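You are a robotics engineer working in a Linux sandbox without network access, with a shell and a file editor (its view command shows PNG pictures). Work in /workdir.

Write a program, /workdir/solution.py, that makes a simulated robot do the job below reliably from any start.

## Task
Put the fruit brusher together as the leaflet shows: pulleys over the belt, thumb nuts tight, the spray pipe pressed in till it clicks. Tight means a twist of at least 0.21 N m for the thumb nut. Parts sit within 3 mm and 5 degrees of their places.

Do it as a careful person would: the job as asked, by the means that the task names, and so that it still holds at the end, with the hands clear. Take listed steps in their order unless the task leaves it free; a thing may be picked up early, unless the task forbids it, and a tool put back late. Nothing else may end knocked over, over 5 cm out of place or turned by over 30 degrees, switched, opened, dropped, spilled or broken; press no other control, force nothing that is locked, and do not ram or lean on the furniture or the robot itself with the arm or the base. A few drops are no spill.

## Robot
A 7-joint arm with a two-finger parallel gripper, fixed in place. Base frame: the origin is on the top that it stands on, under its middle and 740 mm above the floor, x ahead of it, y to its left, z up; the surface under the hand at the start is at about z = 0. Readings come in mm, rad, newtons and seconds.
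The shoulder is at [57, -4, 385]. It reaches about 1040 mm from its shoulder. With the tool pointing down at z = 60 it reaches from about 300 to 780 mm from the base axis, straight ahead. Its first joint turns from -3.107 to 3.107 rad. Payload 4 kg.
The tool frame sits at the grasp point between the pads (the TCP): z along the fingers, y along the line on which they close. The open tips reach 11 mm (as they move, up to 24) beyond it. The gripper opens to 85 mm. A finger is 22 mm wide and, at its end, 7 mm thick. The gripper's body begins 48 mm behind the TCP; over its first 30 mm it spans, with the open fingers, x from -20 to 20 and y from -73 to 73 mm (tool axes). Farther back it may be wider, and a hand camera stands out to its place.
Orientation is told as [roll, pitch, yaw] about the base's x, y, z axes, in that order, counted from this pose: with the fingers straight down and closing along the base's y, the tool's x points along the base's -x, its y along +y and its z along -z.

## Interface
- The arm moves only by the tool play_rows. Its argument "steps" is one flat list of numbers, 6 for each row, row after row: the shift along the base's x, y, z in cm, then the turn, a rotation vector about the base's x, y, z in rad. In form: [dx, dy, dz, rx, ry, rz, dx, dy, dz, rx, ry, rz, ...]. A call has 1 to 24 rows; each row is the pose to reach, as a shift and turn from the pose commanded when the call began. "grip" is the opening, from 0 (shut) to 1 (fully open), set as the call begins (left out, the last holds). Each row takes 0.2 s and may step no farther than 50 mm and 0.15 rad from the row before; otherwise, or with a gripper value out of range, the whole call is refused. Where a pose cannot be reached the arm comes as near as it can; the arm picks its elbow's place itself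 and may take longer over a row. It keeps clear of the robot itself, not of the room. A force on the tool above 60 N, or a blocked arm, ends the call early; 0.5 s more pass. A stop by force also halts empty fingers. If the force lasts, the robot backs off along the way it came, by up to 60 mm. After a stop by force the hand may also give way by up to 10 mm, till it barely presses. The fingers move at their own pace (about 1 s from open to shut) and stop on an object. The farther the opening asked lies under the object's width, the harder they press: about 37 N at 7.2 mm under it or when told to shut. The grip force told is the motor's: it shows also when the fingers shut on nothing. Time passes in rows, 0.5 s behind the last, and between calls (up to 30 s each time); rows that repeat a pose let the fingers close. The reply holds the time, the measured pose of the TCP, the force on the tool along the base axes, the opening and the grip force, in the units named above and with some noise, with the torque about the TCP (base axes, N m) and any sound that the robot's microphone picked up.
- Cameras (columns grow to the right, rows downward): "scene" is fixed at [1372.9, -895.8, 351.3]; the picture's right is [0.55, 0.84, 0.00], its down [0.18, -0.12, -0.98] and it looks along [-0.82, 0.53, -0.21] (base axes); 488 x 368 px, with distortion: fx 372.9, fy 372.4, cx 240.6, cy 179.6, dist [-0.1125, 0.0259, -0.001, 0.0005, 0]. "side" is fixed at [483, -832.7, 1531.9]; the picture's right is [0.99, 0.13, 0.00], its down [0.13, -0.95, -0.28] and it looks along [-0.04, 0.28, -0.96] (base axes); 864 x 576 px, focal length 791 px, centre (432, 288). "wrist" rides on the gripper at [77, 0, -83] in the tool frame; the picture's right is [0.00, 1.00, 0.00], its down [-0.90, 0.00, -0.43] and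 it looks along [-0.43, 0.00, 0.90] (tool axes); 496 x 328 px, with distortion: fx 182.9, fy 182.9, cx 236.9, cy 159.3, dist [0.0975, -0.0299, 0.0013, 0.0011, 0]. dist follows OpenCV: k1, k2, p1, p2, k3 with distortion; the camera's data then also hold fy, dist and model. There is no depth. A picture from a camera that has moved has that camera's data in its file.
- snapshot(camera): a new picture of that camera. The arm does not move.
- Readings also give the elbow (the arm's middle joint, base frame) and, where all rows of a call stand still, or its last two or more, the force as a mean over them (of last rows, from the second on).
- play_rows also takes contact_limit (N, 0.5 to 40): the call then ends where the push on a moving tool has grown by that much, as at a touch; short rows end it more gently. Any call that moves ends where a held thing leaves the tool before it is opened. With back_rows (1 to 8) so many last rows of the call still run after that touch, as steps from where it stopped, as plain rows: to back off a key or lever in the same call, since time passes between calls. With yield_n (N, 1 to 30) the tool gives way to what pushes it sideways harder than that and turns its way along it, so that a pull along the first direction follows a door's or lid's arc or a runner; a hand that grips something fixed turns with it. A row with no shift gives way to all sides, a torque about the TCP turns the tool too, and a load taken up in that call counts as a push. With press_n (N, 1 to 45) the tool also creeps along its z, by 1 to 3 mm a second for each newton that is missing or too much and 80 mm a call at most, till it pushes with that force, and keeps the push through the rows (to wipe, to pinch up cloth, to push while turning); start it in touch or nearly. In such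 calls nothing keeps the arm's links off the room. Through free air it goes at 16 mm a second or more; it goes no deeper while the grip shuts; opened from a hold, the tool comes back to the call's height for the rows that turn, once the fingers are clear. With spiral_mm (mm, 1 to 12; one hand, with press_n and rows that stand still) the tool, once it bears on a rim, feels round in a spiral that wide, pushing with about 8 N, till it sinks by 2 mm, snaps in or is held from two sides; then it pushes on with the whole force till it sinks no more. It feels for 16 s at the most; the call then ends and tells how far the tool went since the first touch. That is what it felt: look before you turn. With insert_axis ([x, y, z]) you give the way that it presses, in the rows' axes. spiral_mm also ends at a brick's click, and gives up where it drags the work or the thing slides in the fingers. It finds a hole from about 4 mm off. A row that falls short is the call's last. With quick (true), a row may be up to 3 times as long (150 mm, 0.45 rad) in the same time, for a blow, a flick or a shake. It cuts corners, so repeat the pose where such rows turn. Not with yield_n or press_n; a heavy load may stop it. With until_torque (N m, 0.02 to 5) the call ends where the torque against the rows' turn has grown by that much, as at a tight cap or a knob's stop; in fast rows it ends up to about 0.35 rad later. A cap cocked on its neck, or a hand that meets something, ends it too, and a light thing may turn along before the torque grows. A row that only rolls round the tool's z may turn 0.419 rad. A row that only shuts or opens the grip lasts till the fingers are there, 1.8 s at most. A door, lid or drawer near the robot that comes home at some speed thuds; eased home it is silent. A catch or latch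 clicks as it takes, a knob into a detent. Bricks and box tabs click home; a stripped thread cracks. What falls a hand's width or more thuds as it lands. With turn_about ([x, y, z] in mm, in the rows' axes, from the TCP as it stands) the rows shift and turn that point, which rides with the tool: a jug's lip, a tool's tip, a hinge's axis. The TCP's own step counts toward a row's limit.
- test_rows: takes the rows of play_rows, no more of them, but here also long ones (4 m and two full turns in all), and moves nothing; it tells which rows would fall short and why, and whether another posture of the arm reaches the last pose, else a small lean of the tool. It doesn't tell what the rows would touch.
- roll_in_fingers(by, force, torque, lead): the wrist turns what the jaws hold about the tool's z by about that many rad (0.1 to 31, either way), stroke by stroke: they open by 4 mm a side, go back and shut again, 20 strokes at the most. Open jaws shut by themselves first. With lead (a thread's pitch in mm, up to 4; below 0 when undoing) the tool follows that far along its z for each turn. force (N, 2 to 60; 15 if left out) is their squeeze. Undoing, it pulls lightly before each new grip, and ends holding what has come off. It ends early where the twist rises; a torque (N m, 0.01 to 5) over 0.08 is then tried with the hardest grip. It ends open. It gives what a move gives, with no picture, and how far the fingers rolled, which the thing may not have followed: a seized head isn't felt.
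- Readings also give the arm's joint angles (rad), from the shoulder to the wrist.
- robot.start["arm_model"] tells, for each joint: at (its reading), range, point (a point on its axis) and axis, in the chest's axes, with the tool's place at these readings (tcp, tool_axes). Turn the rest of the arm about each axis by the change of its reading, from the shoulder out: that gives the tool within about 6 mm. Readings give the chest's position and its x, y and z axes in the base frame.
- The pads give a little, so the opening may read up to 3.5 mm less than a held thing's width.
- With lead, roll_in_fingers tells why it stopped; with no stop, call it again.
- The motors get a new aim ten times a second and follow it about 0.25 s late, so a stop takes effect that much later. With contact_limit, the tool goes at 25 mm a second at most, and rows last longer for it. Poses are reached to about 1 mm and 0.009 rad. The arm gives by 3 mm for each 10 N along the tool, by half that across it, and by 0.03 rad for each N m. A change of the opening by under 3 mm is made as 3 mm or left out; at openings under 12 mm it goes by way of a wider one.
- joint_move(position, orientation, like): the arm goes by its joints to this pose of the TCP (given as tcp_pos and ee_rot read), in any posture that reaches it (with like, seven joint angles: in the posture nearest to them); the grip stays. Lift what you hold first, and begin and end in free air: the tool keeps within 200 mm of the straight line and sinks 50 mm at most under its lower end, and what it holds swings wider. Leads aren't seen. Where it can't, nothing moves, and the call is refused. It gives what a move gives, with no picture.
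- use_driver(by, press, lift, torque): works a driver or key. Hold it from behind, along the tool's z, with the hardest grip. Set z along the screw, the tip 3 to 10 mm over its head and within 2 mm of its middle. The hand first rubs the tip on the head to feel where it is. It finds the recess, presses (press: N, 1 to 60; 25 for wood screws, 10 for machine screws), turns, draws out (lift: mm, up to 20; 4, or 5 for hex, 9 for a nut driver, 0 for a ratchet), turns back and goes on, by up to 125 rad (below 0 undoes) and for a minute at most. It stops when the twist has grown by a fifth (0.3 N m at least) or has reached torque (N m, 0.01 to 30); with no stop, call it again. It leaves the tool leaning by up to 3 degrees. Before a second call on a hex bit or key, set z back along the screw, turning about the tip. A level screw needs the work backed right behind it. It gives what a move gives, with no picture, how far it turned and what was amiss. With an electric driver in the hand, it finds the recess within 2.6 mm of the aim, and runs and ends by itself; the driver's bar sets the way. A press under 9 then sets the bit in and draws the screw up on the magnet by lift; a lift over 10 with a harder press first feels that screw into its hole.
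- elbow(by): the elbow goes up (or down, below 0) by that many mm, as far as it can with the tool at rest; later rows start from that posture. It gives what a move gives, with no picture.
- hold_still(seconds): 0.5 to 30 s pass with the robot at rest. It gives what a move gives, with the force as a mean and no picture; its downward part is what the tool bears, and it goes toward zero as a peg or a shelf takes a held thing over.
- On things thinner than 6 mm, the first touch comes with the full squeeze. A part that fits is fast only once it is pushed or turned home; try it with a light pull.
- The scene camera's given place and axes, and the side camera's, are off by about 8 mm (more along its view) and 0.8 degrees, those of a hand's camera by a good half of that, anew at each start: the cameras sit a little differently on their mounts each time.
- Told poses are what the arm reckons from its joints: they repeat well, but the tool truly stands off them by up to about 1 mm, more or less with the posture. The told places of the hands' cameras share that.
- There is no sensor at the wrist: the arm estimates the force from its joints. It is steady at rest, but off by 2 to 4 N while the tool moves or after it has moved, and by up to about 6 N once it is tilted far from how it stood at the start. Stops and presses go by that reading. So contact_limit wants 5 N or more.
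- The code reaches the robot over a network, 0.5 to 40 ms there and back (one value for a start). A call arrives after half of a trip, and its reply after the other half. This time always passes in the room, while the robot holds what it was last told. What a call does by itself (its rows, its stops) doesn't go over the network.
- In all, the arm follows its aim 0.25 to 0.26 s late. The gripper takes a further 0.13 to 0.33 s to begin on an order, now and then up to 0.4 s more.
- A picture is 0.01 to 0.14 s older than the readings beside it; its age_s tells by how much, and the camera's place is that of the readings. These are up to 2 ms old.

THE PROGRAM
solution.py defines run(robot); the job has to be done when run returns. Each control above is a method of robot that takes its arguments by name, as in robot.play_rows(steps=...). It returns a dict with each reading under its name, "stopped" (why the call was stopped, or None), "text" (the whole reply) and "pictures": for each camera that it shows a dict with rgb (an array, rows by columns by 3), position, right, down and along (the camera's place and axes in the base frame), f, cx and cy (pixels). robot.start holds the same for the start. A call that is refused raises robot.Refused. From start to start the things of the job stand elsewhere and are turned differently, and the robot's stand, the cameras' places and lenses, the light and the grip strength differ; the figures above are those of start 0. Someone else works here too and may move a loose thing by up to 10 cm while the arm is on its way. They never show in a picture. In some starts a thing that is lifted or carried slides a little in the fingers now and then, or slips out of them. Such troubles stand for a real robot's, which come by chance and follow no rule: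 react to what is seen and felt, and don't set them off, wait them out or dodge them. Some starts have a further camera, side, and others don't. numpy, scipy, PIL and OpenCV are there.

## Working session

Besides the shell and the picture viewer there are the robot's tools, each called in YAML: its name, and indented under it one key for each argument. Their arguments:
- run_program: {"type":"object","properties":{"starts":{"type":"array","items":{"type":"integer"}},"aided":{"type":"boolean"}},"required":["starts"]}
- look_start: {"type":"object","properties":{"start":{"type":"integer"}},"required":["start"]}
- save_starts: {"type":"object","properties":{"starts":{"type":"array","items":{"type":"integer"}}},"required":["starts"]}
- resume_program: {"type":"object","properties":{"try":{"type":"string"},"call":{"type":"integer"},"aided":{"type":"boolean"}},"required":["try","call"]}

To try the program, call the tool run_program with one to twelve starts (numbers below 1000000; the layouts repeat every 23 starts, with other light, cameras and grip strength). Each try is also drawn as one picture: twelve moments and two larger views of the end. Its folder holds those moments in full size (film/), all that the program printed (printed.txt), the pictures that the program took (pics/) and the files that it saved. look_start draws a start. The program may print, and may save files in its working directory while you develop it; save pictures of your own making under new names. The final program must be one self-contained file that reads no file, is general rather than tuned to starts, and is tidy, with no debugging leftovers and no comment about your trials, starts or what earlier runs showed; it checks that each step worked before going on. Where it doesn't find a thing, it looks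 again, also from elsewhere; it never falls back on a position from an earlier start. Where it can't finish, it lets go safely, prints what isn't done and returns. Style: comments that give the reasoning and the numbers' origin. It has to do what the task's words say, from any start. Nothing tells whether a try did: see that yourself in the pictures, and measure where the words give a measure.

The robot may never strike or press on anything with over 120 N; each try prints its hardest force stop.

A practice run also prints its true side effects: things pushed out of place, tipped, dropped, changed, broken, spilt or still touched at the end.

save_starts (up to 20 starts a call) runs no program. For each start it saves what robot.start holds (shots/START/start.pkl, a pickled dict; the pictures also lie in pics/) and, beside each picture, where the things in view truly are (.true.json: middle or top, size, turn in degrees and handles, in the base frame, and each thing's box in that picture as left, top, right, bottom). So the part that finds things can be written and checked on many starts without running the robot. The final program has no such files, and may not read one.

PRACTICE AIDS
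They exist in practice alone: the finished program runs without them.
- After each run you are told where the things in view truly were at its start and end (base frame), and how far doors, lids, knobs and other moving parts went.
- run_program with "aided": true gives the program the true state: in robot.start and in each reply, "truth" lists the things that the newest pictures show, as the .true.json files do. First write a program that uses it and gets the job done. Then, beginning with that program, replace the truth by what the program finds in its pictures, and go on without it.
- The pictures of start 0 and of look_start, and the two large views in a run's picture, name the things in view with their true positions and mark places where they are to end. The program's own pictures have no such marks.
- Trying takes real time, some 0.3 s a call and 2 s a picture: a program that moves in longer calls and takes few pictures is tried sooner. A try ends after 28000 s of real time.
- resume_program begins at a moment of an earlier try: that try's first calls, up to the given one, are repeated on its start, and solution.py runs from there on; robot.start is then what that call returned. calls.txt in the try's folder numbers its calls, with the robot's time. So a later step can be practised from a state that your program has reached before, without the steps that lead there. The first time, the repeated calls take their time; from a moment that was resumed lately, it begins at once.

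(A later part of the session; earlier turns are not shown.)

```bash
cat /tmp/m0.txt /tmp/m1.txt | grep -c "put together"; cat /tmp/m0.txt /tmp/m1.txt | grep -v "put together" | cut -c1-400
```

```text
0
L 12: be318/0>0 be349/0>0 be436/0>0 be437/0>0 be446/0>0 be595/0>0 BE160/39>39k be335/0>0 BE263/26>26k be343/0>0 br728/10>0 sp660/0>35 sp796/20>30 br863/33>33 cl509/0>0 cl668/0>0 th717/0>0 TH771/13>13 th658/0>0 sp372/25>25 The fruit brusher is put toget | sim 841 cpu 24 ease 1 [1.75 1.45 0.83 2.29 0.73 1.61 2.76]
L 14: be579/0>0 be600/26>26 be641/0>0 be646/0>0 be731/13>13 be736/13>13 BE642/0>0 be653/0>0 SLIDE [ 0. 60.] 60 BE941/50>50 be644/0>0 SLIDE [-52. -30.] -60 sp279/0>0 sp353/0>35 br270/10>35 br308/0>35 cl668/0>0 CL866/39>39 cl669/0>0 th493/0>0 th514/0>0 sp817/25>25 The fruit brusher is put toget | sim 904 cpu 39 ease 6 [2.1  1.72 1.61 2.44 2.41 1.74 2.99]
L 0: be508/0>0 be577/0>0 be619/0>0 be668/0>0 be714/0>0 be780/13>13 BE817/26>26k be657/0>0 SLIDE [30.  0.] 20 BE891/39>39 be658/0>0 SLIDE [-28.  10.] -20 sp308/0>0 sp382/0>35 br296/0>35 br339/0>35 cl658/0>0 CL829/26>26 cl657/0>0 th490/0>0 th595/0>0 sp779/33>33 The fruit brusher is put toget | sim 870 cpu 29 ease 2 [1.85 1.55 0.94 2.36 1.45 1.7  2.42]
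L 1: be608/0>0 be671/0>0 be685/0>0 be717/13>13 be727/13>13 be736/13>13 be769/13>13 BE613/13>13 be623/0>0 sp305/0>0 sp342/0>35 br314/0>35 br315/0>35 cl608/0>0 CL807/26>26 cl660/0>0 th502/0>0 th701/0>0 sp870/33>33 The fruit brusher is put toget | sim 819 cpu 28 ease 1 [1.16 1.44 0.97 2.34 2.07 1.68 2.62]
L 2: be367/0>0 be548/0>0 be561/0>0 be607/0>0 be609/0>0 be628/0>0 BE771/13>13 be652/0>0 SLIDE [30. 90.] 0 BE892/39>39 be654/0>0 SLIDE [-30. -90.] 0 br327/0>0 br328/0>35 sp318/0>35 sp352/0>35 cl584/0>0 cl726/0>0 th480/0>0 TH174/26>26 th506/0>0 sp786/25>25 The fruit brusher is put toget | sim 881 cpu 28 ease 2 [1.07 1.51 0.63 2.38 0.86 1.84 2.31]
L 9: be223/13>13 be328/0>0 be334/0>0 be339/0>0 be374/0>0 be445/0>0 be561/13>13 BE261/13>13 be336/0>0 sp621/0>0 br696/10>35 sp770/20>30 br845/30>30 cl504/0>0 cl678/0>0 th381/0>0 th695/0>0 sp420/25>25 The fruit brusher is put toget | sim 808 cpu 26 ease 1 [1.74 1.42 0.64 2.42 2.1  1.59 2.06]
L 15: be646/0>0 be678/0>0 be713/13>13 be725/13>13 be730/13>13 BE782/13>13 be659/0>0 BE937/50>50k be665/0>0 SLIDE [  0. -90.] -40 BE956/58>58k be707/13>13 SLIDE [-58.  69.] 40 sp295/0>0 sp327/0>35 br302/0>35 br309/0>35 cl602/0>0 CL799/26>26 cl710/0>0 th516/0>0 th528/0>0 sp880/33>33 The fruit brusher is put toget | sim 893 cpu 32 ease 3 [0.93 1.77 1.11 2.37 1.01 1.77 2.6 ]
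L 18: be406/0>0 be508/0>0 be557/0>0 be621/0>0 be713/13>13 be747/13>13 be767/13>13 BE942/50>50 be655/0>0 br280/0>0 br281/0>35 sp269/10>35 sp311/0>30 cl570/0>0 cl675/0>0 th460/0>0 th585/0>0 sp783/25>25 The fruit brusher is put toget | sim 799 cpu 20 ease 2 [1.99 1.68 1.08 2.44 1.55 1.87 2.57]
L 20: be580/0>0 be594/0>0 be628/0>0 be634/0>0 be639/0>0 be686/0>0 be715/13>13 BE885/39>39k be643/0>0 br214/15>15 br290/0>35 sp211/15>33 sp243/10>35 cl560/0>0 cl768/13>13 th402/0>0 th469/0>0 sp772/25>25 The fruit brusher is put toget | sim 804 cpu 53 ease 1 [1.27 1.52 0.62 2.42 1.04 1.96 2.67]
L 21: be542/0>0 be590/0>0 be658/0>0 be658/13>13 be670/0>0 BE827/39>39 be660/0>0 BE885/39>39 be652/0>0 SLIDE [-30.   0.] 0 BE895/39>39k be652/0>0 SLIDE [30.  0.] 0 sp269/15>15 sp311/0>35 br278/0>35 br275/10>35 cl624/0>0 CL815/26>26 cl694/0>0 th573/0>0 th632/0>0 sp775/33>33 The fruit brusher is put toget | sim 884 cpu 81 ease 2 [1.32 1.61 0.94 2.42 2.17 1.42 2.2 ]
L 10: be421/0>0 be561/0>0 be649/0>0 be666/0>0 be666/0>0 be728/13>13 be805/26>26 BE884/39>39k be660/0>0 sp263/10>0 sp343/0>35 br251/20>35 br295/0>35 cl624/0>0 cl737/13>13 th448/0>0 th487/0>0 sp894/33>33 The fruit brusher is put toget | sim 795 cpu 28 ease 1 [0.87 1.53 1.13 2.44 2.   1.81 2.5 ]
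L 11: be430/0>0 be529/0>0 be660/0>0 be676/0>0 be716/13>13 be762/13>13 BE558/0>0 be590/0>0 BE781/13>13 be653/0>0 br263/10>0 br272/10>35 sp255/20>35 sp307/0>30 cl552/0>0 cl776/13>13 th404/0>0 th636/0>0 sp837/33>33 The fruit brusher is put toget | sim 808 cpu 58 ease 1 [2.18 1.54 0.59 2.42 0.84 1.84 1.77]
L 13: be453/0>0 be565/0>0 be634/0>0 be704/13>13 be709/13>13 be716/13>13 be747/13>13 BE849/26>26 be655/0>0 sp301/0>0 sp385/0>35 br282/0>35 br336/0>35 cl598/0>0 CL791/26>26 cl669/0>0 th485/0>0 th537/0>0 sp760/33>33 The fruit brusher is put toget | sim 811 cpu 25 ease 1 [1.77 1.48 0.89 2.42 1.93 1.36 2.24]
L 16: be453/0>0 be548/0>0 be557/0>0 be564/0>0 be634/0>0 be640/0>0 be648/0>0 BE790/26>26 be654/13>13 br214/15>15 sp214/15>33 sp241/20>35 br239/15>33 cl434/0>0 cl662/0>0 th368/0>0 th424/0>0 sp736/33>33 The fruit brusher is put toget | sim 795 cpu 38 ease 1 [1.04 1.36 0.82 2.38 1.44 1.63 2.53]
L 17: be523/0>0 be579/0>0 be606/0>0 be641/0>0 be643/0>0 be663/0>0 BE360/0>0 be517/0>0 BE733/13>13 be657/0>0 br230/15>15 br278/0>35 sp240/20>35 sp243/20>35 cl587/0>0 cl778/13>13 th410/0>0 th574/0>0 sp782/25>25 The fruit brusher is put toget | sim 821 cpu 59 ease 1 [1.56 1.54 0.71 2.42 0.99 1.88 2.35]
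L 19: be509/0>0 be612/0>0 be649/0>0 be668/0>0 be686/0>0 be699/13>13 be716/13>13 BE830/39>39 be659/0>0 sp268/10>0 br238/20>35 sp236/15>33 br253/10>35 cl522/0>0 cl696/0>0 th385/0>0 th509/0>0 sp781/33>33 The fruit brusher is put toget | sim 798 cpu 35 ease 1 [1.74 1.57 0.96 2.42 1.88 1.91 2.4 ]
L 3: be515/0>0 be547/0>0 be592/0>0 be605/0>0 be623/0>0 be628/0>0 be702/13>13 be711/13>13 sp239/15>15 sp288/0>35 br339/0>35 br252/10>35 cl621/0>0 cl705/0>0 th314/0>0 th494/0>0 sp812/33>33 The fruit brusher is put toget | sim 785 cpu 76 ease 2 [1.25 1.4  1.06 2.43 2.16 1.52 2.42]
L 4: be481/0>0 be633/0>0 be640/0>0 be660/0>0 be662/0>0 be710/13>13 be751/13>13 BE797/26>26 be652/0>0 br260/10>0 br275/10>35 sp256/20>35 sp286/0>35 cl692/0>0 CL430/0>0 cl654/0>0 th411/0>0 th492/0>0 sp774/25>25 The fruit brusher is put toget | sim 820 cpu 27 ease 1 [1.4  1.39 0.61 2.43 1.08 1.85 2.44]
L 5: be402/0>0 be575/0>0 be596/0>0 be617/0>0 be633/0>0 be640/0>0 be770/13>13 BE752/13>13 be656/0>0 sp265/10>0 br235/20>35 sp233/15>33 br250/10>35 cl549/0>0 cl714/0>0 th436/0>0 th445/0>0 sp717/33>33 The fruit brusher is put toget | sim 793 cpu 33 ease 1 [1.75 1.48 1.   2.42 1.38 1.89 2.44]
L 6: be418/0>0 be573/0>0 be578/0>0 be580/0>0 be651/0>0 be692/0>0 be717/13>13 BE875/50>50k be657/0>0 br223/15>15 br269/10>35 sp234/20>35 sp236/20>35 cl452/13>13 CL835/39>39 cl660/0>0 th379/0>0 th581/0>0 sp726/25>25 The fruit brusher is put toget | sim 832 cpu 56 ease 2 [2.37 1.69 1.29 2.37 2.66 1.86 2.99]
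L 7: be458/0>0 be584/0>0 be641/26>26 be699/0>0 be710/0>0 be712/13>13 be763/13>13 BE802/26>26 be654/0>0 sp306/0>0 sp388/0>35 br289/0>35 br341/0>35 CL509/13>13 cl654/0>0 CL800/26>26 cl685/13>13 th442/0>0 th512/0>0 sp880/33>33 The fruit brusher is put toget | sim 839 cpu 30 ease 2 [1.23 1.44 1.2  2.39 2.28 1.67 2.32]
L 8: be452/0>0 be568/0>0 be604/0>0 be618/0>0 be632/0>0 be651/0>0 be772/26>26 BE904/39>39 be644/0>0 br273/10>0 br336/0>35 sp270/10>35 sp296/0>35 cl536/0>0 cl688/0>0 th436/0>0 th645/0>0 sp767/33>33 The fruit brusher is put toget | sim 794 cpu 25 ease 1 [1.29 1.54 1.01 2.41 0.59 1.68 2.61]
L 22: be313/0>0 be399/0>0 be450/0>0 be504/0>0 be533/0>0 be590/0>0 be599/0>0 be623/13>13 br291/0>0 sp232/20>35 br232/15>33 sp250/10>35 cl502/0>0 CL823/26>26k cl643/0>0 th460/0>0 th582/0>0 sp690/25>25 The fruit brusher is put toget | sim 791 cpu 36 ease 1 [1.64 1.47 0.89 2.43 0.59 1.62 2.51]
L 9: be223/13>13 be328/0>0 be335/0>0 be339/0>0 be375/0>0 be446/0>0 be562/13>13 BE261/13>13 be337/0>0 sp622/0>0 br697/10>35 sp771/20>30 br845/30>30 cl505/0>0 cl679/0>0 th381/0>0 th695/0>0 sp421/25>25 The fruit brusher is put toget | sim 808 cpu 30 ease 1 [1.73 1.42 0.9  2.42 2.1  1.59 2.59]
```

run_program:
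  starts: [1150,1151,1152,1153,1154,1155,1156,1157,1158,1159,1160,1161]

```text
start 1150: the program ran to its end; ended at 978 s after 365 calls; force stops 0; side effects: none; picture: runs/050_start1150/film.png
truly, at the start (base frame, mm): bearing block middle [647.0, -196.0, 15.0], turned 0.0 degrees; bearing block middle [663.0, -290.0, 15.0], turned 92.0 degrees; bearing block middle [943.0, -180.0, 15.0], turned 85.0 degrees; bearing block middle [539.0, -172.0, 15.0], turned 97.0 degrees; bearing block middle [685.0, -474.0, 15.0], turned -48.0 degrees; bearing block middle [810.0, -343.0, 15.0], turned 80.0 degrees; bearing block middle [617.0, -149.0, 15.0], turned -167.0 degrees; bearing block middle [622.0, -443.0, 15.0], turned -168.0 degrees; brush roller middle [163.0, -314.0, 33.0], turned -12.0 degrees; brush roller middle [11.0, -282.0, 33.0], turned -12.0 degrees; sponge roller middle [240.0, -330.0, 33.0], turned -12.0 degrees; sponge roller middle [87.0, -298.0, 33.0], turned -12.0 degrees; clamp bar middle [460.0, -524.0, 8.0], turned -175.0 degrees; clamp bar middle [741.0, -528.0, 8.0], turned 177.0 degrees; thumb nut middle [33.0, -490.0, 12.0], turned -55.0 degrees; thumb nut middle [251.0, -564.0, 12.0], turned -53.0 degrees
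truly, at the end (base frame, mm): bearing block middle [373.0, -250.0, 60.0], turned 0.0 degrees; bearing block middle [431.0, -249.0, 60.0], turned 180.0 degrees; bearing block middle [373.0, -421.0, 60.0], turned 180.0 degrees; bearing block middle [547.0, -250.0, 60.0], turned 180.0 degrees; bearing block middle [489.0, -420.0, 60.0], turned 0.0 degrees; bearing block middle [431.0, -420.0, 60.0], turned 0.0 degrees; bearing block middle [489.0, -250.0, 60.0], turned 180.0 degrees; bearing block middle [547.0, -420.0, 60.0], turned 180.0 degrees; brush roller middle [373.0, -325.0, 65.0], turned 0.0 degrees; brush roller middle [431.0, -323.0, 65.0], turned 0.0 degrees; sponge roller middle [489.0, -326.0, 65.0], turned 0.0 degrees; sponge roller middle [548.0, -325.0, 65.0], turned 0.0 degrees; clamp bar middle [461.0, -251.0, 83.0], turned -180.0 degrees; clamp bar middle [459.0, -420.0, 83.0], turned -180.0 degrees; thumb nut middle [460.0, -420.0, 102.0], turned -51.0 degrees; thumb nut middle [460.0, -250.0, 102.0], turned -50.0 degrees
The fruit brusher is put together.

start 1151: the program ran to its end; ended at 979 s after 357 calls; force stops 0; side effects: none; picture: runs/050_start1151/film.png
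truly, at the start (base frame, mm): bearing block middle [583.0, 310.0, 15.0], turned -65.0 degrees; bearing block middle [671.0, 10.0, 15.0], turned -152.0 degrees; bearing block middle [790.0, 19.0, 15.0], turned 159.0 degrees; bearing block middle [723.0, 326.0, 15.0], turned -125.0 degrees; bearing block middle [805.0, 200.0, 15.0], turned -176.0 degrees; bearing block middle [707.0, 173.0, 15.0], turned 138.0 degrees; bearing block middle [664.0, 390.0, 15.0], turned 57.0 degrees; bearing block middle [667.0, 315.0, 15.0], turned 166.0 degrees; brush roller middle [336.0, -128.0, 33.0], turned 50.0 degrees; brush roller middle [236.0, -248.0, 33.0], turned 50.0 degrees; sponge roller middle [385.0, -68.0, 33.0], turned 50.0 degrees; sponge roller middle [286.0, -188.0, 33.0], turned 50.0 degrees; clamp bar middle [665.0, -57.0, 8.0], turned 47.0 degrees; clamp bar middle [858.0, 160.0, 8.0], turned -133.0 degrees; thumb nut middle [759.0, -34.0, 12.0], turned 32.0 degrees; thumb nut middle [512.0, -217.0, 12.0], turned -168.0 degrees
truly, at the end (base frame, mm): bearing block middle [563.0, 210.0, 60.0], turned -135.0 degrees; bearing block middle [560.0, -33.0, 60.0], turned 45.0 degrees; bearing block middle [684.0, 89.0, 60.0], turned -135.0 degrees; bearing block middle [643.0, 49.0, 60.0], turned -135.0 degrees; bearing block middle [602.0, 8.0, 60.0], turned -135.0 degrees; bearing block middle [522.0, 170.0, 60.0], turned -135.0 degrees; bearing block middle [440.0, 87.0, 60.0], turned 45.0 degrees; bearing block middle [481.0, 128.0, 60.0], turned -135.0 degrees; brush roller middle [533.0, 76.0, 65.0], turned 45.0 degrees; brush roller middle [492.0, 34.0, 65.0], turned 45.0 degrees; sponge roller middle [575.0, 116.0, 65.0], turned 45.0 degrees; sponge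 roller middle [616.0, 157.0, 65.0], turned 45.0 degrees; clamp bar middle [501.0, 149.0, 83.0], turned 45.0 degrees; clamp bar middle [622.0, 29.0, 83.0], turned -135.0 degrees; thumb nut middle [502.0, 148.0, 102.0], turned -6.0 degrees; thumb nut middle [622.0, 28.0, 102.0], turned 172.0 degrees
The fruit brusher is put together.

start 1152: the program ran to its end; ended at 1037 s after 399 calls; force stops 0; side effects: none; picture: runs/050_start1152/film.png
truly, at the start (base frame, mm): bearing block middle [584.0, 306.0, 15.0], turned 98.0 degrees; bearing block middle [537.0, 268.0, 15.0], turned -74.0 degrees; bearing block middle [515.0, 329.0, 15.0], turned -150.0 degrees; bearing block middle [659.0, 189.0, 15.0], turned 111.0 degrees; bearing block middle [852.0, 430.0, 15.0], turned 17.0 degrees; bearing block middle [815.0, 172.0, 15.0], turned -60.0 degrees; bearing block middle [372.0, 193.0, 15.0], turned -88.0 degrees; bearing block middle [620.0, 240.0, 15.0], turned 27.0 degrees; brush roller middle [324.0, -174.0, 33.0], turned 43.0 degrees; brush roller middle [211.0, -280.0, 33.0], turned 43.0 degrees; sponge roller middle [381.0, -120.0, 33.0], turned 43.0 degrees; sponge roller middle [268.0, -227.0, 33.0], turned 43.0 degrees; clamp bar middle [643.0, -13.0, 8.0], turned -124.0 degrees; clamp bar middle [719.0, 304.0, 8.0], turned -42.0 degrees; thumb nut middle [226.0, 29.0, 12.0], turned -55.0 degrees; thumb nut middle [525.0, -120.0, 12.0], turned 178.0 degrees
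truly, at the end (base frame, mm): bearing block middle [370.0, 87.0, 60.0], turned 45.0 degrees; bearing block middle [452.0, 169.0, 60.0], turned -135.0 degrees; bearing block middle [411.0, 127.0, 60.0], turned -135.0 degrees; bearing block middle [613.0, 90.0, 60.0], turned -135.0 degrees; bearing block middle [489.0, -33.0, 60.0], turned 45.0 degrees; bearing block middle [532.0, 7.0, 60.0], turned -135.0 degrees; bearing block middle [493.0, 210.0, 60.0], turned -135.0 degrees; bearing block middle [572.0, 49.0, 60.0], turned 46.0 degrees; brush roller middle [422.0, 34.0, 65.0], turned 45.0 degrees; brush roller middle [464.0, 75.0, 65.0], turned 45.0 degrees; sponge roller middle [546.0, 156.0, 65.0], turned 45.0 degrees; sponge roller middle [505.0, 116.0, 65.0], turned 45.0 degrees; clamp bar middle [432.0, 148.0, 83.0], turned -135.0 degrees; clamp bar middle [551.0, 28.0, 83.0], turned 45.0 degrees; thumb nut middle [431.0, 148.0, 102.0], turned -50.0 degrees; thumb nut middle [552.0, 28.0, 102.0], turned 169.0 degrees
The fruit brusher is put together.

start 1153: the program ran to its end; ended at 921 s after 292 calls; force stops 0; side effects: none; picture: runs/050_start1153/film.png
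truly, at the start (base frame, mm): bearing block middle [497.0, 273.0, 15.0], turned 65.0 degrees; bearing block middle [648.0, 206.0, 15.0], turned -19.0 degrees; bearing block middle [735.0, 232.0, 15.0], turned -16.0 degrees; bearing block middle [596.0, -110.0, 15.0], turned -99.0 degrees; bearing block middle [582.0, 349.0, 15.0], turned -116.0 degrees; bearing block middle [600.0, 273.0, 15.0], turned 20.0 degrees; bearing block middle [743.0, 172.0, 15.0], turned 138.0 degrees; bearing block middle [644.0, 103.0, 15.0], turned 170.0 degrees; brush roller middle [219.0, -182.0, 33.0], turned 63.0 degrees; brush roller middle [148.0, -320.0, 33.0], turned 63.0 degrees; sponge roller middle [255.0, -113.0, 33.0], turned 63.0 degrees; sponge roller middle [183.0, -251.0, 33.0], turned 63.0 degrees; clamp bar middle [668.0, -128.0, 8.0], turned -139.0 degrees; clamp bar middle [761.0, 78.0, 8.0], turned 43.0 degrees; thumb nut middle [339.0, 145.0, 12.0], turned 172.0 degrees; thumb nut middle [483.0, -256.0, 12.0], turned -63.0 degrees
truly, at the end (base frame, mm): bearing block middle [492.0, 139.0, 60.0], turned 45.0 degrees; bearing block middle [613.0, 19.0, 60.0], turned 45.0 degrees; bearing block middle [490.0, -104.0, 60.0], turned 45.0 degrees; bearing block middle [452.0, 98.0, 60.0], turned 45.0 degrees; bearing block middle [572.0, -22.0, 60.0], turned -135.0 degrees; bearing block middle [369.0, 16.0, 60.0], turned 45.0 degrees; bearing block middle [531.0, -64.0, 60.0], turned -135.0 degrees; bearing block middle [411.0, 57.0, 60.0], turned -135.0 degrees; brush roller middle [422.0, -36.0, 65.0], turned 45.0 degrees; brush roller middle [465.0, 3.0, 65.0], turned 45.0 degrees; sponge roller middle [505.0, 46.0, 65.0], turned 45.0 degrees; sponge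 roller middle [546.0, 87.0, 65.0], turned 45.0 degrees; clamp bar middle [431.0, 78.0, 83.0], turned -135.0 degrees; clamp bar middle [551.0, -43.0, 83.0], turned 45.0 degrees; thumb nut middle [552.0, -43.0, 102.0], turned 131.0 degrees; thumb nut middle [431.0, 78.0, 102.0], turned -49.0 degrees
The fruit brusher is put together.

start 1154: the program ran to its end; ended at 906 s after 318 calls; force stops 0; side effects: none; picture: runs/050_start1154/film.png
truly, at the start (base frame, mm): bearing block middle [634.0, 285.0, 15.0], turned 119.0 degrees; bearing block middle [780.0, 224.0, 15.0], turned -152.0 degrees; bearing block middle [715.0, 284.0, 15.0], turned 18.0 degrees; bearing block middle [720.0, 17.0, 15.0], turned 54.0 degrees; bearing block middle [439.0, 297.0, 15.0], turned 131.0 degrees; bearing block middle [851.0, 144.0, 15.0], turned 110.0 degrees; bearing block middle [681.0, 229.0, 15.0], turned 153.0 degrees; bearing block middle [603.0, 326.0, 15.0], turned 75.0 degrees; brush roller middle [283.0, -113.0, 33.0], turned 51.0 degrees; brush roller middle [184.0, -234.0, 33.0], turned 51.0 degrees; sponge roller middle [333.0, -53.0, 33.0], turned 51.0 degrees; sponge roller middle [233.0, -174.0, 33.0], turned 51.0 degrees; clamp bar middle [542.0, -65.0, 8.0], turned -136.0 degrees; clamp bar middle [743.0, 116.0, 8.0], turned 43.0 degrees; thumb nut middle [520.0, -175.0, 12.0], turned 130.0 degrees; thumb nut middle [411.0, -214.0, 12.0], turned 55.0 degrees
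truly, at the end (base frame, mm): bearing block middle [410.0, 128.0, 60.0], turned -134.0 degrees; bearing block middle [531.0, 8.0, 60.0], turned -135.0 degrees; bearing block middle [572.0, 48.0, 60.0], turned 45.0 degrees; bearing block middle [370.0, 87.0, 60.0], turned 45.0 degrees; bearing block middle [493.0, 210.0, 60.0], turned -135.0 degrees; bearing block middle [490.0, -34.0, 60.0], turned -135.0 degrees; bearing block middle [614.0, 89.0, 60.0], turned -135.0 degrees; bearing block middle [451.0, 169.0, 60.0], turned 45.0 degrees; brush roller middle [423.0, 35.0, 65.0], turned 45.0 degrees; brush roller middle [463.0, 75.0, 65.0], turned 45.0 degrees; sponge roller middle [546.0, 157.0, 65.0], turned 45.0 degrees; sponge roller middle [503.0, 117.0, 65.0], turned 45.0 degrees; clamp bar middle [552.0, 28.0, 83.0], turned -135.0 degrees; clamp bar middle [431.0, 148.0, 83.0], turned 45.0 degrees; thumb nut middle [431.0, 148.0, 102.0], turned 132.0 degrees; thumb nut middle [552.0, 28.0, 102.0], turned 27.0 degrees
The fruit brusher is put together.

start 1155: the program ran to its end; ended at 923 s after 333 calls; force stops 0; side effects: none; picture: runs/050_start1155/film.png
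truly, at the start (base frame, mm): bearing block middle [637.0, 149.0, 15.0], turned -139.0 degrees; bearing block middle [694.0, 82.0, 15.0], turned -34.0 degrees; bearing block middle [831.0, 47.0, 15.0], turned 44.0 degrees; bearing block middle [780.0, 229.0, 15.0], turned 114.0 degrees; bearing block middle [655.0, 216.0, 15.0], turned 159.0 degrees; bearing block middle [661.0, -138.0, 15.0], turned -150.0 degrees; bearing block middle [424.0, 172.0, 15.0], turned -14.0 degrees; bearing block middle [563.0, 279.0, 15.0], turned 52.0 degrees; brush roller middle [226.0, -149.0, 33.0], turned 34.0 degrees; brush roller middle [96.0, -236.0, 33.0], turned 34.0 degrees; sponge roller middle [291.0, -106.0, 33.0], turned 34.0 degrees; sponge roller middle [161.0, -192.0, 33.0], turned 34.0 degrees; clamp bar middle [594.0, -127.0, 8.0], turned 47.0 degrees; clamp bar middle [771.0, 64.0, 8.0], turned 46.0 degrees; thumb nut middle [296.0, -366.0, 12.0], turned -16.0 degrees; thumb nut middle [421.0, -260.0, 12.0], turned 161.0 degrees
truly, at the end (base frame, mm): bearing block middle [411.0, 57.0, 60.0], turned -135.0 degrees; bearing block middle [572.0, -22.0, 60.0], turned 45.0 degrees; bearing block middle [531.0, -63.0, 60.0], turned 45.0 degrees; bearing block middle [490.0, -105.0, 60.0], turned -135.0 degrees; bearing block middle [613.0, 19.0, 60.0], turned -135.0 degrees; bearing block middle [370.0, 16.0, 60.0], turned -135.0 degrees; bearing block middle [492.0, 139.0, 60.0], turned 45.0 degrees; bearing block middle [452.0, 98.0, 60.0], turned 45.0 degrees; brush roller middle [463.0, 4.0, 65.0], turned 45.0 degrees; brush roller middle [422.0, -37.0, 65.0], turned 45.0 degrees; sponge roller middle [505.0, 45.0, 65.0], turned 45.0 degrees; sponge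 roller middle [545.0, 86.0, 65.0], turned 45.0 degrees; clamp bar middle [431.0, 77.0, 83.0], turned 45.0 degrees; clamp bar middle [551.0, -42.0, 83.0], turned 45.0 degrees; thumb nut middle [552.0, -43.0, 102.0], turned -6.0 degrees; thumb nut middle [431.0, 78.0, 102.0], turned 174.0 degrees
The fruit brusher is put together.

start 1156: the program ran to its end; ended at 911 s after 314 calls; force stops 0; side effects: none; picture: runs/050_start1156/film.png
truly, at the start (base frame, mm): bearing block middle [893.0, 312.0, 15.0], turned 138.0 degrees; bearing block middle [708.0, 58.0, 15.0], turned -76.0 degrees; bearing block middle [777.0, 36.0, 15.0], turned -110.0 degrees; bearing block middle [751.0, -9.0, 15.0], turned -159.0 degrees; bearing block middle [638.0, -38.0, 15.0], turned -43.0 degrees; bearing block middle [423.0, 205.0, 15.0], turned -80.0 degrees; bearing block middle [618.0, 131.0, 15.0], turned -114.0 degrees; bearing block middle [607.0, 185.0, 15.0], turned 132.0 degrees; brush roller middle [197.0, -158.0, 33.0], turned 40.0 degrees; brush roller middle [77.0, -258.0, 33.0], turned 40.0 degrees; sponge roller middle [257.0, -107.0, 33.0], turned 40.0 degrees; sponge roller middle [137.0, -208.0, 33.0], turned 40.0 degrees; clamp bar middle [498.0, -174.0, 8.0], turned 44.0 degrees; clamp bar middle [892.0, 140.0, 8.0], turned -127.0 degrees; thumb nut middle [615.0, -167.0, 12.0], turned -1.0 degrees; thumb nut middle [361.0, -229.0, 12.0], turned -60.0 degrees
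truly, at the end (base frame, mm): bearing block middle [490.0, -104.0, 60.0], turned -135.0 degrees; bearing block middle [613.0, 19.0, 60.0], turned 45.0 degrees; bearing block middle [531.0, -63.0, 60.0], turned -135.0 degrees; bearing block middle [573.0, -22.0, 60.0], turned -135.0 degrees; bearing block middle [369.0, 16.0, 60.0], turned 45.0 degrees; bearing block middle [493.0, 139.0, 60.0], turned -135.0 degrees; bearing block middle [451.0, 98.0, 60.0], turned -135.0 degrees; bearing block middle [410.0, 58.0, 60.0], turned -135.0 degrees; brush roller middle [423.0, -37.0, 65.0], turned 45.0 degrees; brush roller middle [463.0, 5.0, 65.0], turned 45.0 degrees; sponge roller middle [547.0, 86.0, 65.0], turned 45.0 degrees; sponge roller middle [505.0, 45.0, 65.0], turned 45.0 degrees; clamp bar middle [431.0, 78.0, 83.0], turned 45.0 degrees; clamp bar middle [551.0, -43.0, 83.0], turned -135.0 degrees; thumb nut middle [431.0, 78.0, 102.0], turned -5.0 degrees; thumb nut middle [552.0, -43.0, 102.0], turned -53.0 degrees
The fruit brusher is put together.

start 1157: the program ran to its end; ended at 970 s after 350 calls; force stops 0; side effects: none; picture: runs/050_start1157/film.png
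truly, at the start (base frame, mm): bearing block middle [735.0, 220.0, 15.0], turned -176.0 degrees; bearing block middle [775.0, 33.0, 15.0], turned 157.0 degrees; bearing block middle [655.0, 368.0, 15.0], turned 15.0 degrees; bearing block middle [503.0, 380.0, 15.0], turned 58.0 degrees; bearing block middle [717.0, 471.0, 15.0], turned -26.0 degrees; bearing block middle [729.0, 374.0, 15.0], turned 168.0 degrees; bearing block middle [426.0, 276.0, 15.0], turned 143.0 degrees; bearing block middle [630.0, 297.0, 15.0], turned 109.0 degrees; brush roller middle [379.0, -93.0, 33.0], turned 40.0 degrees; brush roller middle [260.0, -194.0, 33.0], turned 40.0 degrees; sponge roller middle [438.0, -43.0, 33.0], turned 40.0 degrees; sponge roller middle [320.0, -144.0, 33.0], turned 40.0 degrees; clamp bar middle [637.0, 27.0, 8.0], turned 48.0 degrees; clamp bar middle [848.0, 181.0, 8.0], turned 32.0 degrees; thumb nut middle [394.0, -289.0, 12.0], turned 78.0 degrees; thumb nut middle [546.0, -162.0, 12.0], turned 171.0 degrees
truly, at the end (base frame, mm): bearing block middle [684.0, 160.0, 60.0], turned -135.0 degrees; bearing block middle [643.0, 119.0, 60.0], turned -135.0 degrees; bearing block middle [440.0, 157.0, 60.0], turned 45.0 degrees; bearing block middle [523.0, 240.0, 60.0], turned 45.0 degrees; bearing block middle [560.0, 37.0, 60.0], turned -135.0 degrees; bearing block middle [602.0, 78.0, 60.0], turned -135.0 degrees; bearing block middle [564.0, 281.0, 60.0], turned -135.0 degrees; bearing block middle [481.0, 199.0, 60.0], turned 45.0 degrees; brush roller middle [492.0, 105.0, 65.0], turned 45.0 degrees; brush roller middle [533.0, 146.0, 65.0], turned 45.0 degrees; sponge roller middle [576.0, 186.0, 65.0], turned 45.0 degrees; sponge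 roller middle [617.0, 228.0, 65.0], turned 45.0 degrees; clamp bar middle [502.0, 219.0, 83.0], turned 45.0 degrees; clamp bar middle [622.0, 99.0, 83.0], turned 45.0 degrees; thumb nut middle [622.0, 99.0, 102.0], turned 86.0 degrees; thumb nut middle [502.0, 219.0, 102.0], turned -141.0 degrees
The fruit brusher is put together.

start 1158: the program ran to its end; ended at 898 s after 324 calls; force stops 0; side effects: none; picture: runs/050_start1158/film.png
truly, at the start (base frame, mm): bearing block middle [591.0, 201.0, 15.0], turned 175.0 degrees; bearing block middle [592.0, 285.0, 15.0], turned -107.0 degrees; bearing block middle [834.0, 47.0, 15.0], turned 56.0 degrees; bearing block middle [692.0, 0.0, 15.0], turned 88.0 degrees; bearing block middle [635.0, 225.0, 15.0], turned 150.0 degrees; bearing block middle [601.0, 360.0, 15.0], turned 113.0 degrees; bearing block middle [459.0, 211.0, 15.0], turned 154.0 degrees; bearing block middle [945.0, 225.0, 15.0], turned -77.0 degrees; brush roller middle [247.0, -184.0, 33.0], turned 56.0 degrees; brush roller middle [159.0, -313.0, 33.0], turned 56.0 degrees; sponge roller middle [290.0, -119.0, 33.0], turned 56.0 degrees; sponge roller middle [203.0, -248.0, 33.0], turned 56.0 degrees; clamp bar middle [584.0, -112.0, 8.0], turned 57.0 degrees; clamp bar middle [733.0, 143.0, 8.0], turned -10.0 degrees; thumb nut middle [391.0, -283.0, 12.0], turned -175.0 degrees; thumb nut middle [695.0, -112.0, 12.0], turned 64.0 degrees
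truly, at the end (base frame, mm): bearing block middle [451.0, 98.0, 60.0], turned -134.0 degrees; bearing block middle [411.0, 57.0, 60.0], turned -135.0 degrees; bearing block middle [532.0, -63.0, 60.0], turned 45.0 degrees; bearing block middle [614.0, 19.0, 60.0], turned 45.0 degrees; bearing block middle [370.0, 16.0, 60.0], turned -135.0 degrees; bearing block middle [573.0, -22.0, 60.0], turned 46.0 degrees; bearing block middle [492.0, 139.0, 60.0], turned -135.0 degrees; bearing block middle [490.0, -104.0, 60.0], turned -135.0 degrees; brush roller middle [422.0, -37.0, 65.0], turned 45.0 degrees; brush roller middle [464.0, 5.0, 65.0], turned 45.0 degrees; sponge roller middle [505.0, 45.0, 65.0], turned 45.0 degrees; sponge roller middle [546.0, 86.0, 65.0], turned 45.0 degrees; clamp bar middle [432.0, 78.0, 83.0], turned 45.0 degrees; clamp bar middle [552.0, -44.0, 83.0], turned 45.0 degrees; thumb nut middle [552.0, -43.0, 102.0], turned -138.0 degrees; thumb nut middle [431.0, 78.0, 102.0], turned 33.0 degrees
The fruit brusher is put together.

start 1159: the program ran to its end; ended at 1199 s after 538 calls; force stops 0; side effects: none; picture: runs/050_start1159/film.png
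truly, at the start (base frame, mm): bearing block middle [412.0, 434.0, 15.0], turned -180.0 degrees; bearing block middle [168.0, 317.0, 15.0], turned -97.0 degrees; bearing block middle [-87.0, 421.0, 15.0], turned -147.0 degrees; bearing block middle [221.0, 339.0, 15.0], turned 159.0 degrees; bearing block middle [219.0, 206.0, 15.0], turned -114.0 degrees; bearing block middle [223.0, 149.0, 15.0], turned 178.0 degrees; bearing block middle [124.0, 333.0, 15.0], turned 117.0 degrees; bearing block middle [55.0, 328.0, 15.0], turned -47.0 degrees; brush roller middle [706.0, 265.0, 33.0], turned -165.0 degrees; brush roller middle [857.0, 305.0, 33.0], turned -165.0 degrees; sponge roller middle [630.0, 245.0, 33.0], turned -165.0 degrees; sponge roller middle [781.0, 285.0, 33.0], turned -165.0 degrees; clamp bar middle [490.0, 526.0, 8.0], turned 4.0 degrees; clamp bar middle [196.0, 487.0, 8.0], turned -173.0 degrees; thumb nut middle [427.0, 106.0, 12.0], turned -161.0 degrees; thumb nut middle [587.0, 454.0, 12.0], turned -56.0 degrees
truly, at the end (base frame, mm): bearing block middle [361.0, 370.0, 60.0], turned 180.0 degrees; bearing block middle [419.0, 199.0, 60.0], turned 180.0 degrees; bearing block middle [419.0, 369.0, 60.0], turned 0.0 degrees; bearing block middle [303.0, 200.0, 60.0], turned 180.0 degrees; bearing block middle [303.0, 370.0, 60.0], turned 0.0 degrees; bearing block middle [477.0, 200.0, 60.0], turned 180.0 degrees; bearing block middle [361.0, 200.0, 60.0], turned 0.0 degrees; bearing block middle [478.0, 369.0, 60.0], turned 180.0 degrees; brush roller middle [420.0, 274.0, 65.0], turned 180.0 degrees; brush roller middle [478.0, 275.0, 65.0], turned 180.0 degrees; sponge roller middle [361.0, 275.0, 65.0], turned 180.0 degrees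; sponge roller middle [303.0, 275.0, 65.0], turned -180.0 degrees; clamp bar middle [390.0, 370.0, 83.0], turned 0.0 degrees; clamp bar middle [390.0, 200.0, 83.0], turned -180.0 degrees; thumb nut middle [390.0, 370.0, 102.0], turned 174.0 degrees; thumb nut middle [390.0, 200.0, 102.0], turned -95.0 degrees
Stopped: no spray pipe can be found and reached
Not fitted: spray pipe (1 of 1)

start 1160: the program ran to its end; ended at 914 s after 312 calls; force stops 0; side effects: none; picture: runs/050_start1160/film.png
truly, at the start (base frame, mm): bearing block middle [666.0, 276.0, 15.0], turned 87.0 degrees; bearing block middle [542.0, 286.0, 15.0], turned 26.0 degrees; bearing block middle [696.0, 356.0, 15.0], turned -83.0 degrees; bearing block middle [940.0, 147.0, 15.0], turned 54.0 degrees; bearing block middle [823.0, 275.0, 15.0], turned -179.0 degrees; bearing block middle [686.0, 228.0, 15.0], turned -91.0 degrees; bearing block middle [623.0, 322.0, 15.0], turned 3.0 degrees; bearing block middle [431.0, 199.0, 15.0], turned 107.0 degrees; brush roller middle [328.0, -101.0, 33.0], turned 36.0 degrees; brush roller middle [202.0, -194.0, 33.0], turned 36.0 degrees; sponge roller middle [391.0, -55.0, 33.0], turned 36.0 degrees; sponge roller middle [265.0, -148.0, 33.0], turned 36.0 degrees; clamp bar middle [683.0, -41.0, 8.0], turned 50.0 degrees; clamp bar middle [792.0, 110.0, 8.0], turned 140.0 degrees; thumb nut middle [526.0, -144.0, 12.0], turned -71.0 degrees; thumb nut middle [462.0, -196.0, 12.0], turned 4.0 degrees
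truly, at the end (base frame, mm): bearing block middle [441.0, 87.0, 60.0], turned 45.0 degrees; bearing block middle [523.0, 169.0, 60.0], turned 45.0 degrees; bearing block middle [643.0, 48.0, 60.0], turned -135.0 degrees; bearing block middle [561.0, -34.0, 60.0], turned 45.0 degrees; bearing block middle [601.0, 8.0, 60.0], turned -136.0 degrees; bearing block middle [684.0, 90.0, 60.0], turned -135.0 degrees; bearing block middle [482.0, 128.0, 60.0], turned 45.0 degrees; bearing block middle [563.0, 210.0, 60.0], turned 45.0 degrees; brush roller middle [493.0, 34.0, 65.0], turned 45.0 degrees; brush roller middle [534.0, 75.0, 65.0], turned 45.0 degrees; sponge roller middle [576.0, 116.0, 65.0], turned 45.0 degrees; sponge roller middle [616.0, 157.0, 65.0], turned 45.0 degrees; clamp bar middle [502.0, 148.0, 83.0], turned 45.0 degrees; clamp bar middle [623.0, 28.0, 83.0], turned -135.0 degrees; thumb nut middle [502.0, 148.0, 102.0], turned -100.0 degrees; thumb nut middle [622.0, 28.0, 102.0], turned -6.0 degrees
The fruit brusher is put together.

start 1161: the program ran to its end; ended at 896 s after 314 calls; force stops 0; side effects: none; picture: runs/050_start1161/film.png
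truly, at the start (base frame, mm): bearing block middle [763.0, -142.0, 15.0], turned 60.0 degrees; bearing block middle [600.0, -145.0, 15.0], turned 112.0 degrees; bearing block middle [794.0, -279.0, 15.0], turned -99.0 degrees; bearing block middle [734.0, -365.0, 15.0], turned -5.0 degrees; bearing block middle [701.0, -217.0, 15.0], turned 135.0 degrees; bearing block middle [584.0, -81.0, 15.0], turned 155.0 degrees; bearing block middle [716.0, -81.0, 15.0], turned -135.0 degrees; bearing block middle [481.0, -88.0, 15.0], turned -154.0 degrees; brush roller middle [173.0, -238.0, 33.0], turned 5.0 degrees; brush roller middle [17.0, -251.0, 33.0], turned 5.0 degrees; sponge roller middle [250.0, -231.0, 33.0], turned 5.0 degrees; sponge roller middle [95.0, -244.0, 33.0], turned 5.0 degrees; clamp bar middle [450.0, -392.0, 8.0], turned 15.0 degrees; clamp bar middle [687.0, -464.0, 8.0], turned 7.0 degrees; thumb nut middle [483.0, -476.0, 12.0], turned -6.0 degrees; thumb nut middle [84.0, -405.0, 12.0], turned 149.0 degrees
truly, at the end (base frame, mm): bearing block middle [547.0, -320.0, 60.0], turned 0.0 degrees; bearing block middle [431.0, -320.0, 60.0], turned -180.0 degrees; bearing block middle [373.0, -320.0, 60.0], turned 0.0 degrees; bearing block middle [489.0, -320.0, 60.0], turned 0.0 degrees; bearing block middle [373.0, -150.0, 60.0], turned -180.0 degrees; bearing block middle [489.0, -150.0, 60.0], turned -180.0 degrees; bearing block middle [431.0, -149.0, 60.0], turned -180.0 degrees; bearing block middle [547.0, -150.0, 60.0], turned -180.0 degrees; brush roller middle [431.0, -223.0, 65.0], turned 0.0 degrees; brush roller middle [374.0, -224.0, 65.0], turned 0.0 degrees; sponge roller middle [547.0, -225.0, 65.0], turned 0.0 degrees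; sponge roller middle [489.0, -225.0, 65.0], turned 0.0 degrees; clamp bar middle [460.0, -150.0, 83.0], turned 0.0 degrees; clamp bar middle [459.0, -319.0, 83.0], turned 0.0 degrees; thumb nut middle [460.0, -150.0, 102.0], turned -3.0 degrees; thumb nut middle [460.0, -320.0, 102.0], turned 159.0 degrees
The fruit brusher is put together.
```

```bash
cd /workdir; awk '/PLAN spray pipe/{p=1} p' runs/050_start1159/log.txt | cut -c1-200 | head -70; echo; for d in runs/050_*; do echo $d $(grep -c SETBACK $d/log.txt) $(grep -c SLID $d/log.txt) $(grep -c spiral $d/log.txt); grep SETBACK $d/log.txt | cut -c1-140; done
```

```text
926s c332 v88 PLAN spray pipe at [-20.4 385.9 100.6] up 1 r420 lean 25>25 w12/29  to [-134.     0.   153.5] q3 0.7
935s c336 v89   reloc spray pipe 0.76 [ 0.1 -0.6 -0.7 -0.   0.  -0.3]
947s c342 v90   held 0.68 [ 0.   0.2  0.3 -0.1  0.1 -0.1] slid 0.76 [-0.3  1.3 -0.5  1.2 -1.7 -0.6] SLID
947s c342 v90   held 0.76 [-0.3  1.3 -0.5  1.2 -1.7 -0.6] slid 0.72 [-1.   0.7 -2.1  3.1 -1.8 -1.4] 
947s c342 v90   frame 0.79 [-0.5 -1.3  1.4 -0.2  0.  -0.2]
952s c344 v90   insert 0 [-0.2  0.7 -0. ] [-0.9, 0.6, 2.8] 
954s c346 v90 press 15 [1.5 1.2 0.1] [-1.0, 0.5, 0.5]
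956s c348 v90 press 21 [532.1 313.1 169.5] [-0.3, 0.4, 4.2]
956s c349 v90     heard: snap
958s c350 v90 press 27 [531.3 313.5 168.6] [-2.9, -1.4, 0.6]
962s c352 v90    STOP out of reach [546.6 326.3 211.1] [-0.9, 0.9, -0.1]
962s c352 v90 SETBACK out of reach
962s c352 v90 PLAN spray pipe at [525.2 286.9 153.5] up 1 r557 lean 25>25 w12/29  to [-134.     0.   153.5] q3 0.0
966s c355 v91   reloc spray pipe 0.53 [ -10.1   -0.6 -141.2    0.3   90.     0.1]
966s c355 v91 SETBACK a spray pipe lies otherwise than planned
972s c357 v91 SETBACK no spray pipe can be found and reached
1024s c398 v111   reloc spray pipe 0.37 [ -0.1   6.8  12.7 179.1   0.   -0. ]
1029s c400 v111 SETBACK no spray pipe can be found and reached
1056s c423 v122     heard: pop
1057s c423 v122    STOP stopped in row 4: the arm was blocked (hand on something outside); the commanded pose is now the measured one [554.6 191.  152.8] [0.5, -0.3, 0.2]
1058s c424 v122    STOP stopped in row 4: the arm was blocked (hand on something outside); the commanded pose is now the measured one [559.  191.7 155.6] [-5.6, 0.4, 1.8]
1059s c425 v122    STOP stopped in row 4: the arm was blocked (hand on something outside); the commanded pose is now the measured one [559.7 191.9 159.5] [-5.1, -1.5, 0.7]
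1061s c426 v122    STOP stopped in row 4: the arm was blocked (hand on something outside); the commanded pose is now the measured one [557.9 193.2 145.6] [-5.6, 1.4, 2.2]
1062s c427 v122    STOP stopped in row 4: the arm was blocked (hand on something outside); the commanded pose is now the measured one [560.4 192.9 154.2] [-2.9, 0.6, -1.4]
1063s c428 v122    STOP stopped in row 4: the arm was blocked (hand on something outside); the commanded pose is now the measured one [560.  189.5 148.6] [-6.7, 4.5, -4.6]
1090s c448 v132   reloc spray pipe 0.32 [-16.4  -6.6 -94.   -0.1 -90.   -0.1]
1095s c450 v133   reloc spray pipe 0.26 [-12.4  21.6   0.   -0.    0.    0.1]
1098s c452 v133 SETBACK no spray pipe can be found and reached
1145s c494 v153 SETBACK no spray pipe can be found and reached
1166s c514 v163   reloc spray pipe 0.33 [  -0.5  -21.9   14.1 -179.6    0.     0. ]
1166s c514 v163   reloc spray pipe 0.43 [ -0.3 -19.9   0.8   0.5   0.    0. ]
1196s c536 v174   reloc spray pipe 0.43 [-19.6  15.7   0.1  -0.    0.    0.7]
1198s c538 v174 END Not fitted: spray pipe (1 of 1)

runs/050_start1150 1 5 0
102s c65 v22 SETBACK a bearing block is not where it was
runs/050_start1151 3 3 4
146s c83 v26 SETBACK a bearing block is not where it was
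464s c269 v65 SETBACK stopped in row 11: the held thing left the tool; the commanded pose is now the measured one
490s c282 v68 SETBACK stopped in row 11: the held thing left the tool; the commanded pose is now the measured one
runs/050_start1152 1 5 2
160s c104 v30 SETBACK stopped in row 6: the held thing left the tool; the commanded pose is now the measured one
runs/050_start1153 0 1 0
runs/050_start1154 0 1 2
runs/050_start1155 0 3 3
runs/050_start1156 0 1 1
runs/050_start1157 0 1 1
runs/050_start1158 1 0 2
182s c114 v32 SETBACK the fingers missed a bearing block
runs/050_start1159 7 1 1
139s c89 v38 SETBACK a bearing block is not where it was
962s c352 v90 SETBACK out of reach
966s c355 v91 SETBACK a spray pipe lies otherwise than planned
972s c357 v91 SETBACK no spray pipe can be found and reached
1029s c400 v111 SETBACK no spray pipe can be found and reached
1098s c452 v133 SETBACK no spray pipe can be found and reached
1145s c494 v153 SETBACK no spray pipe can be found and reached
runs/050_start1160 1 2 3
84s c51 v19 SETBACK a bearing block is not where it was
runs/050_start1161 0 0 1
```

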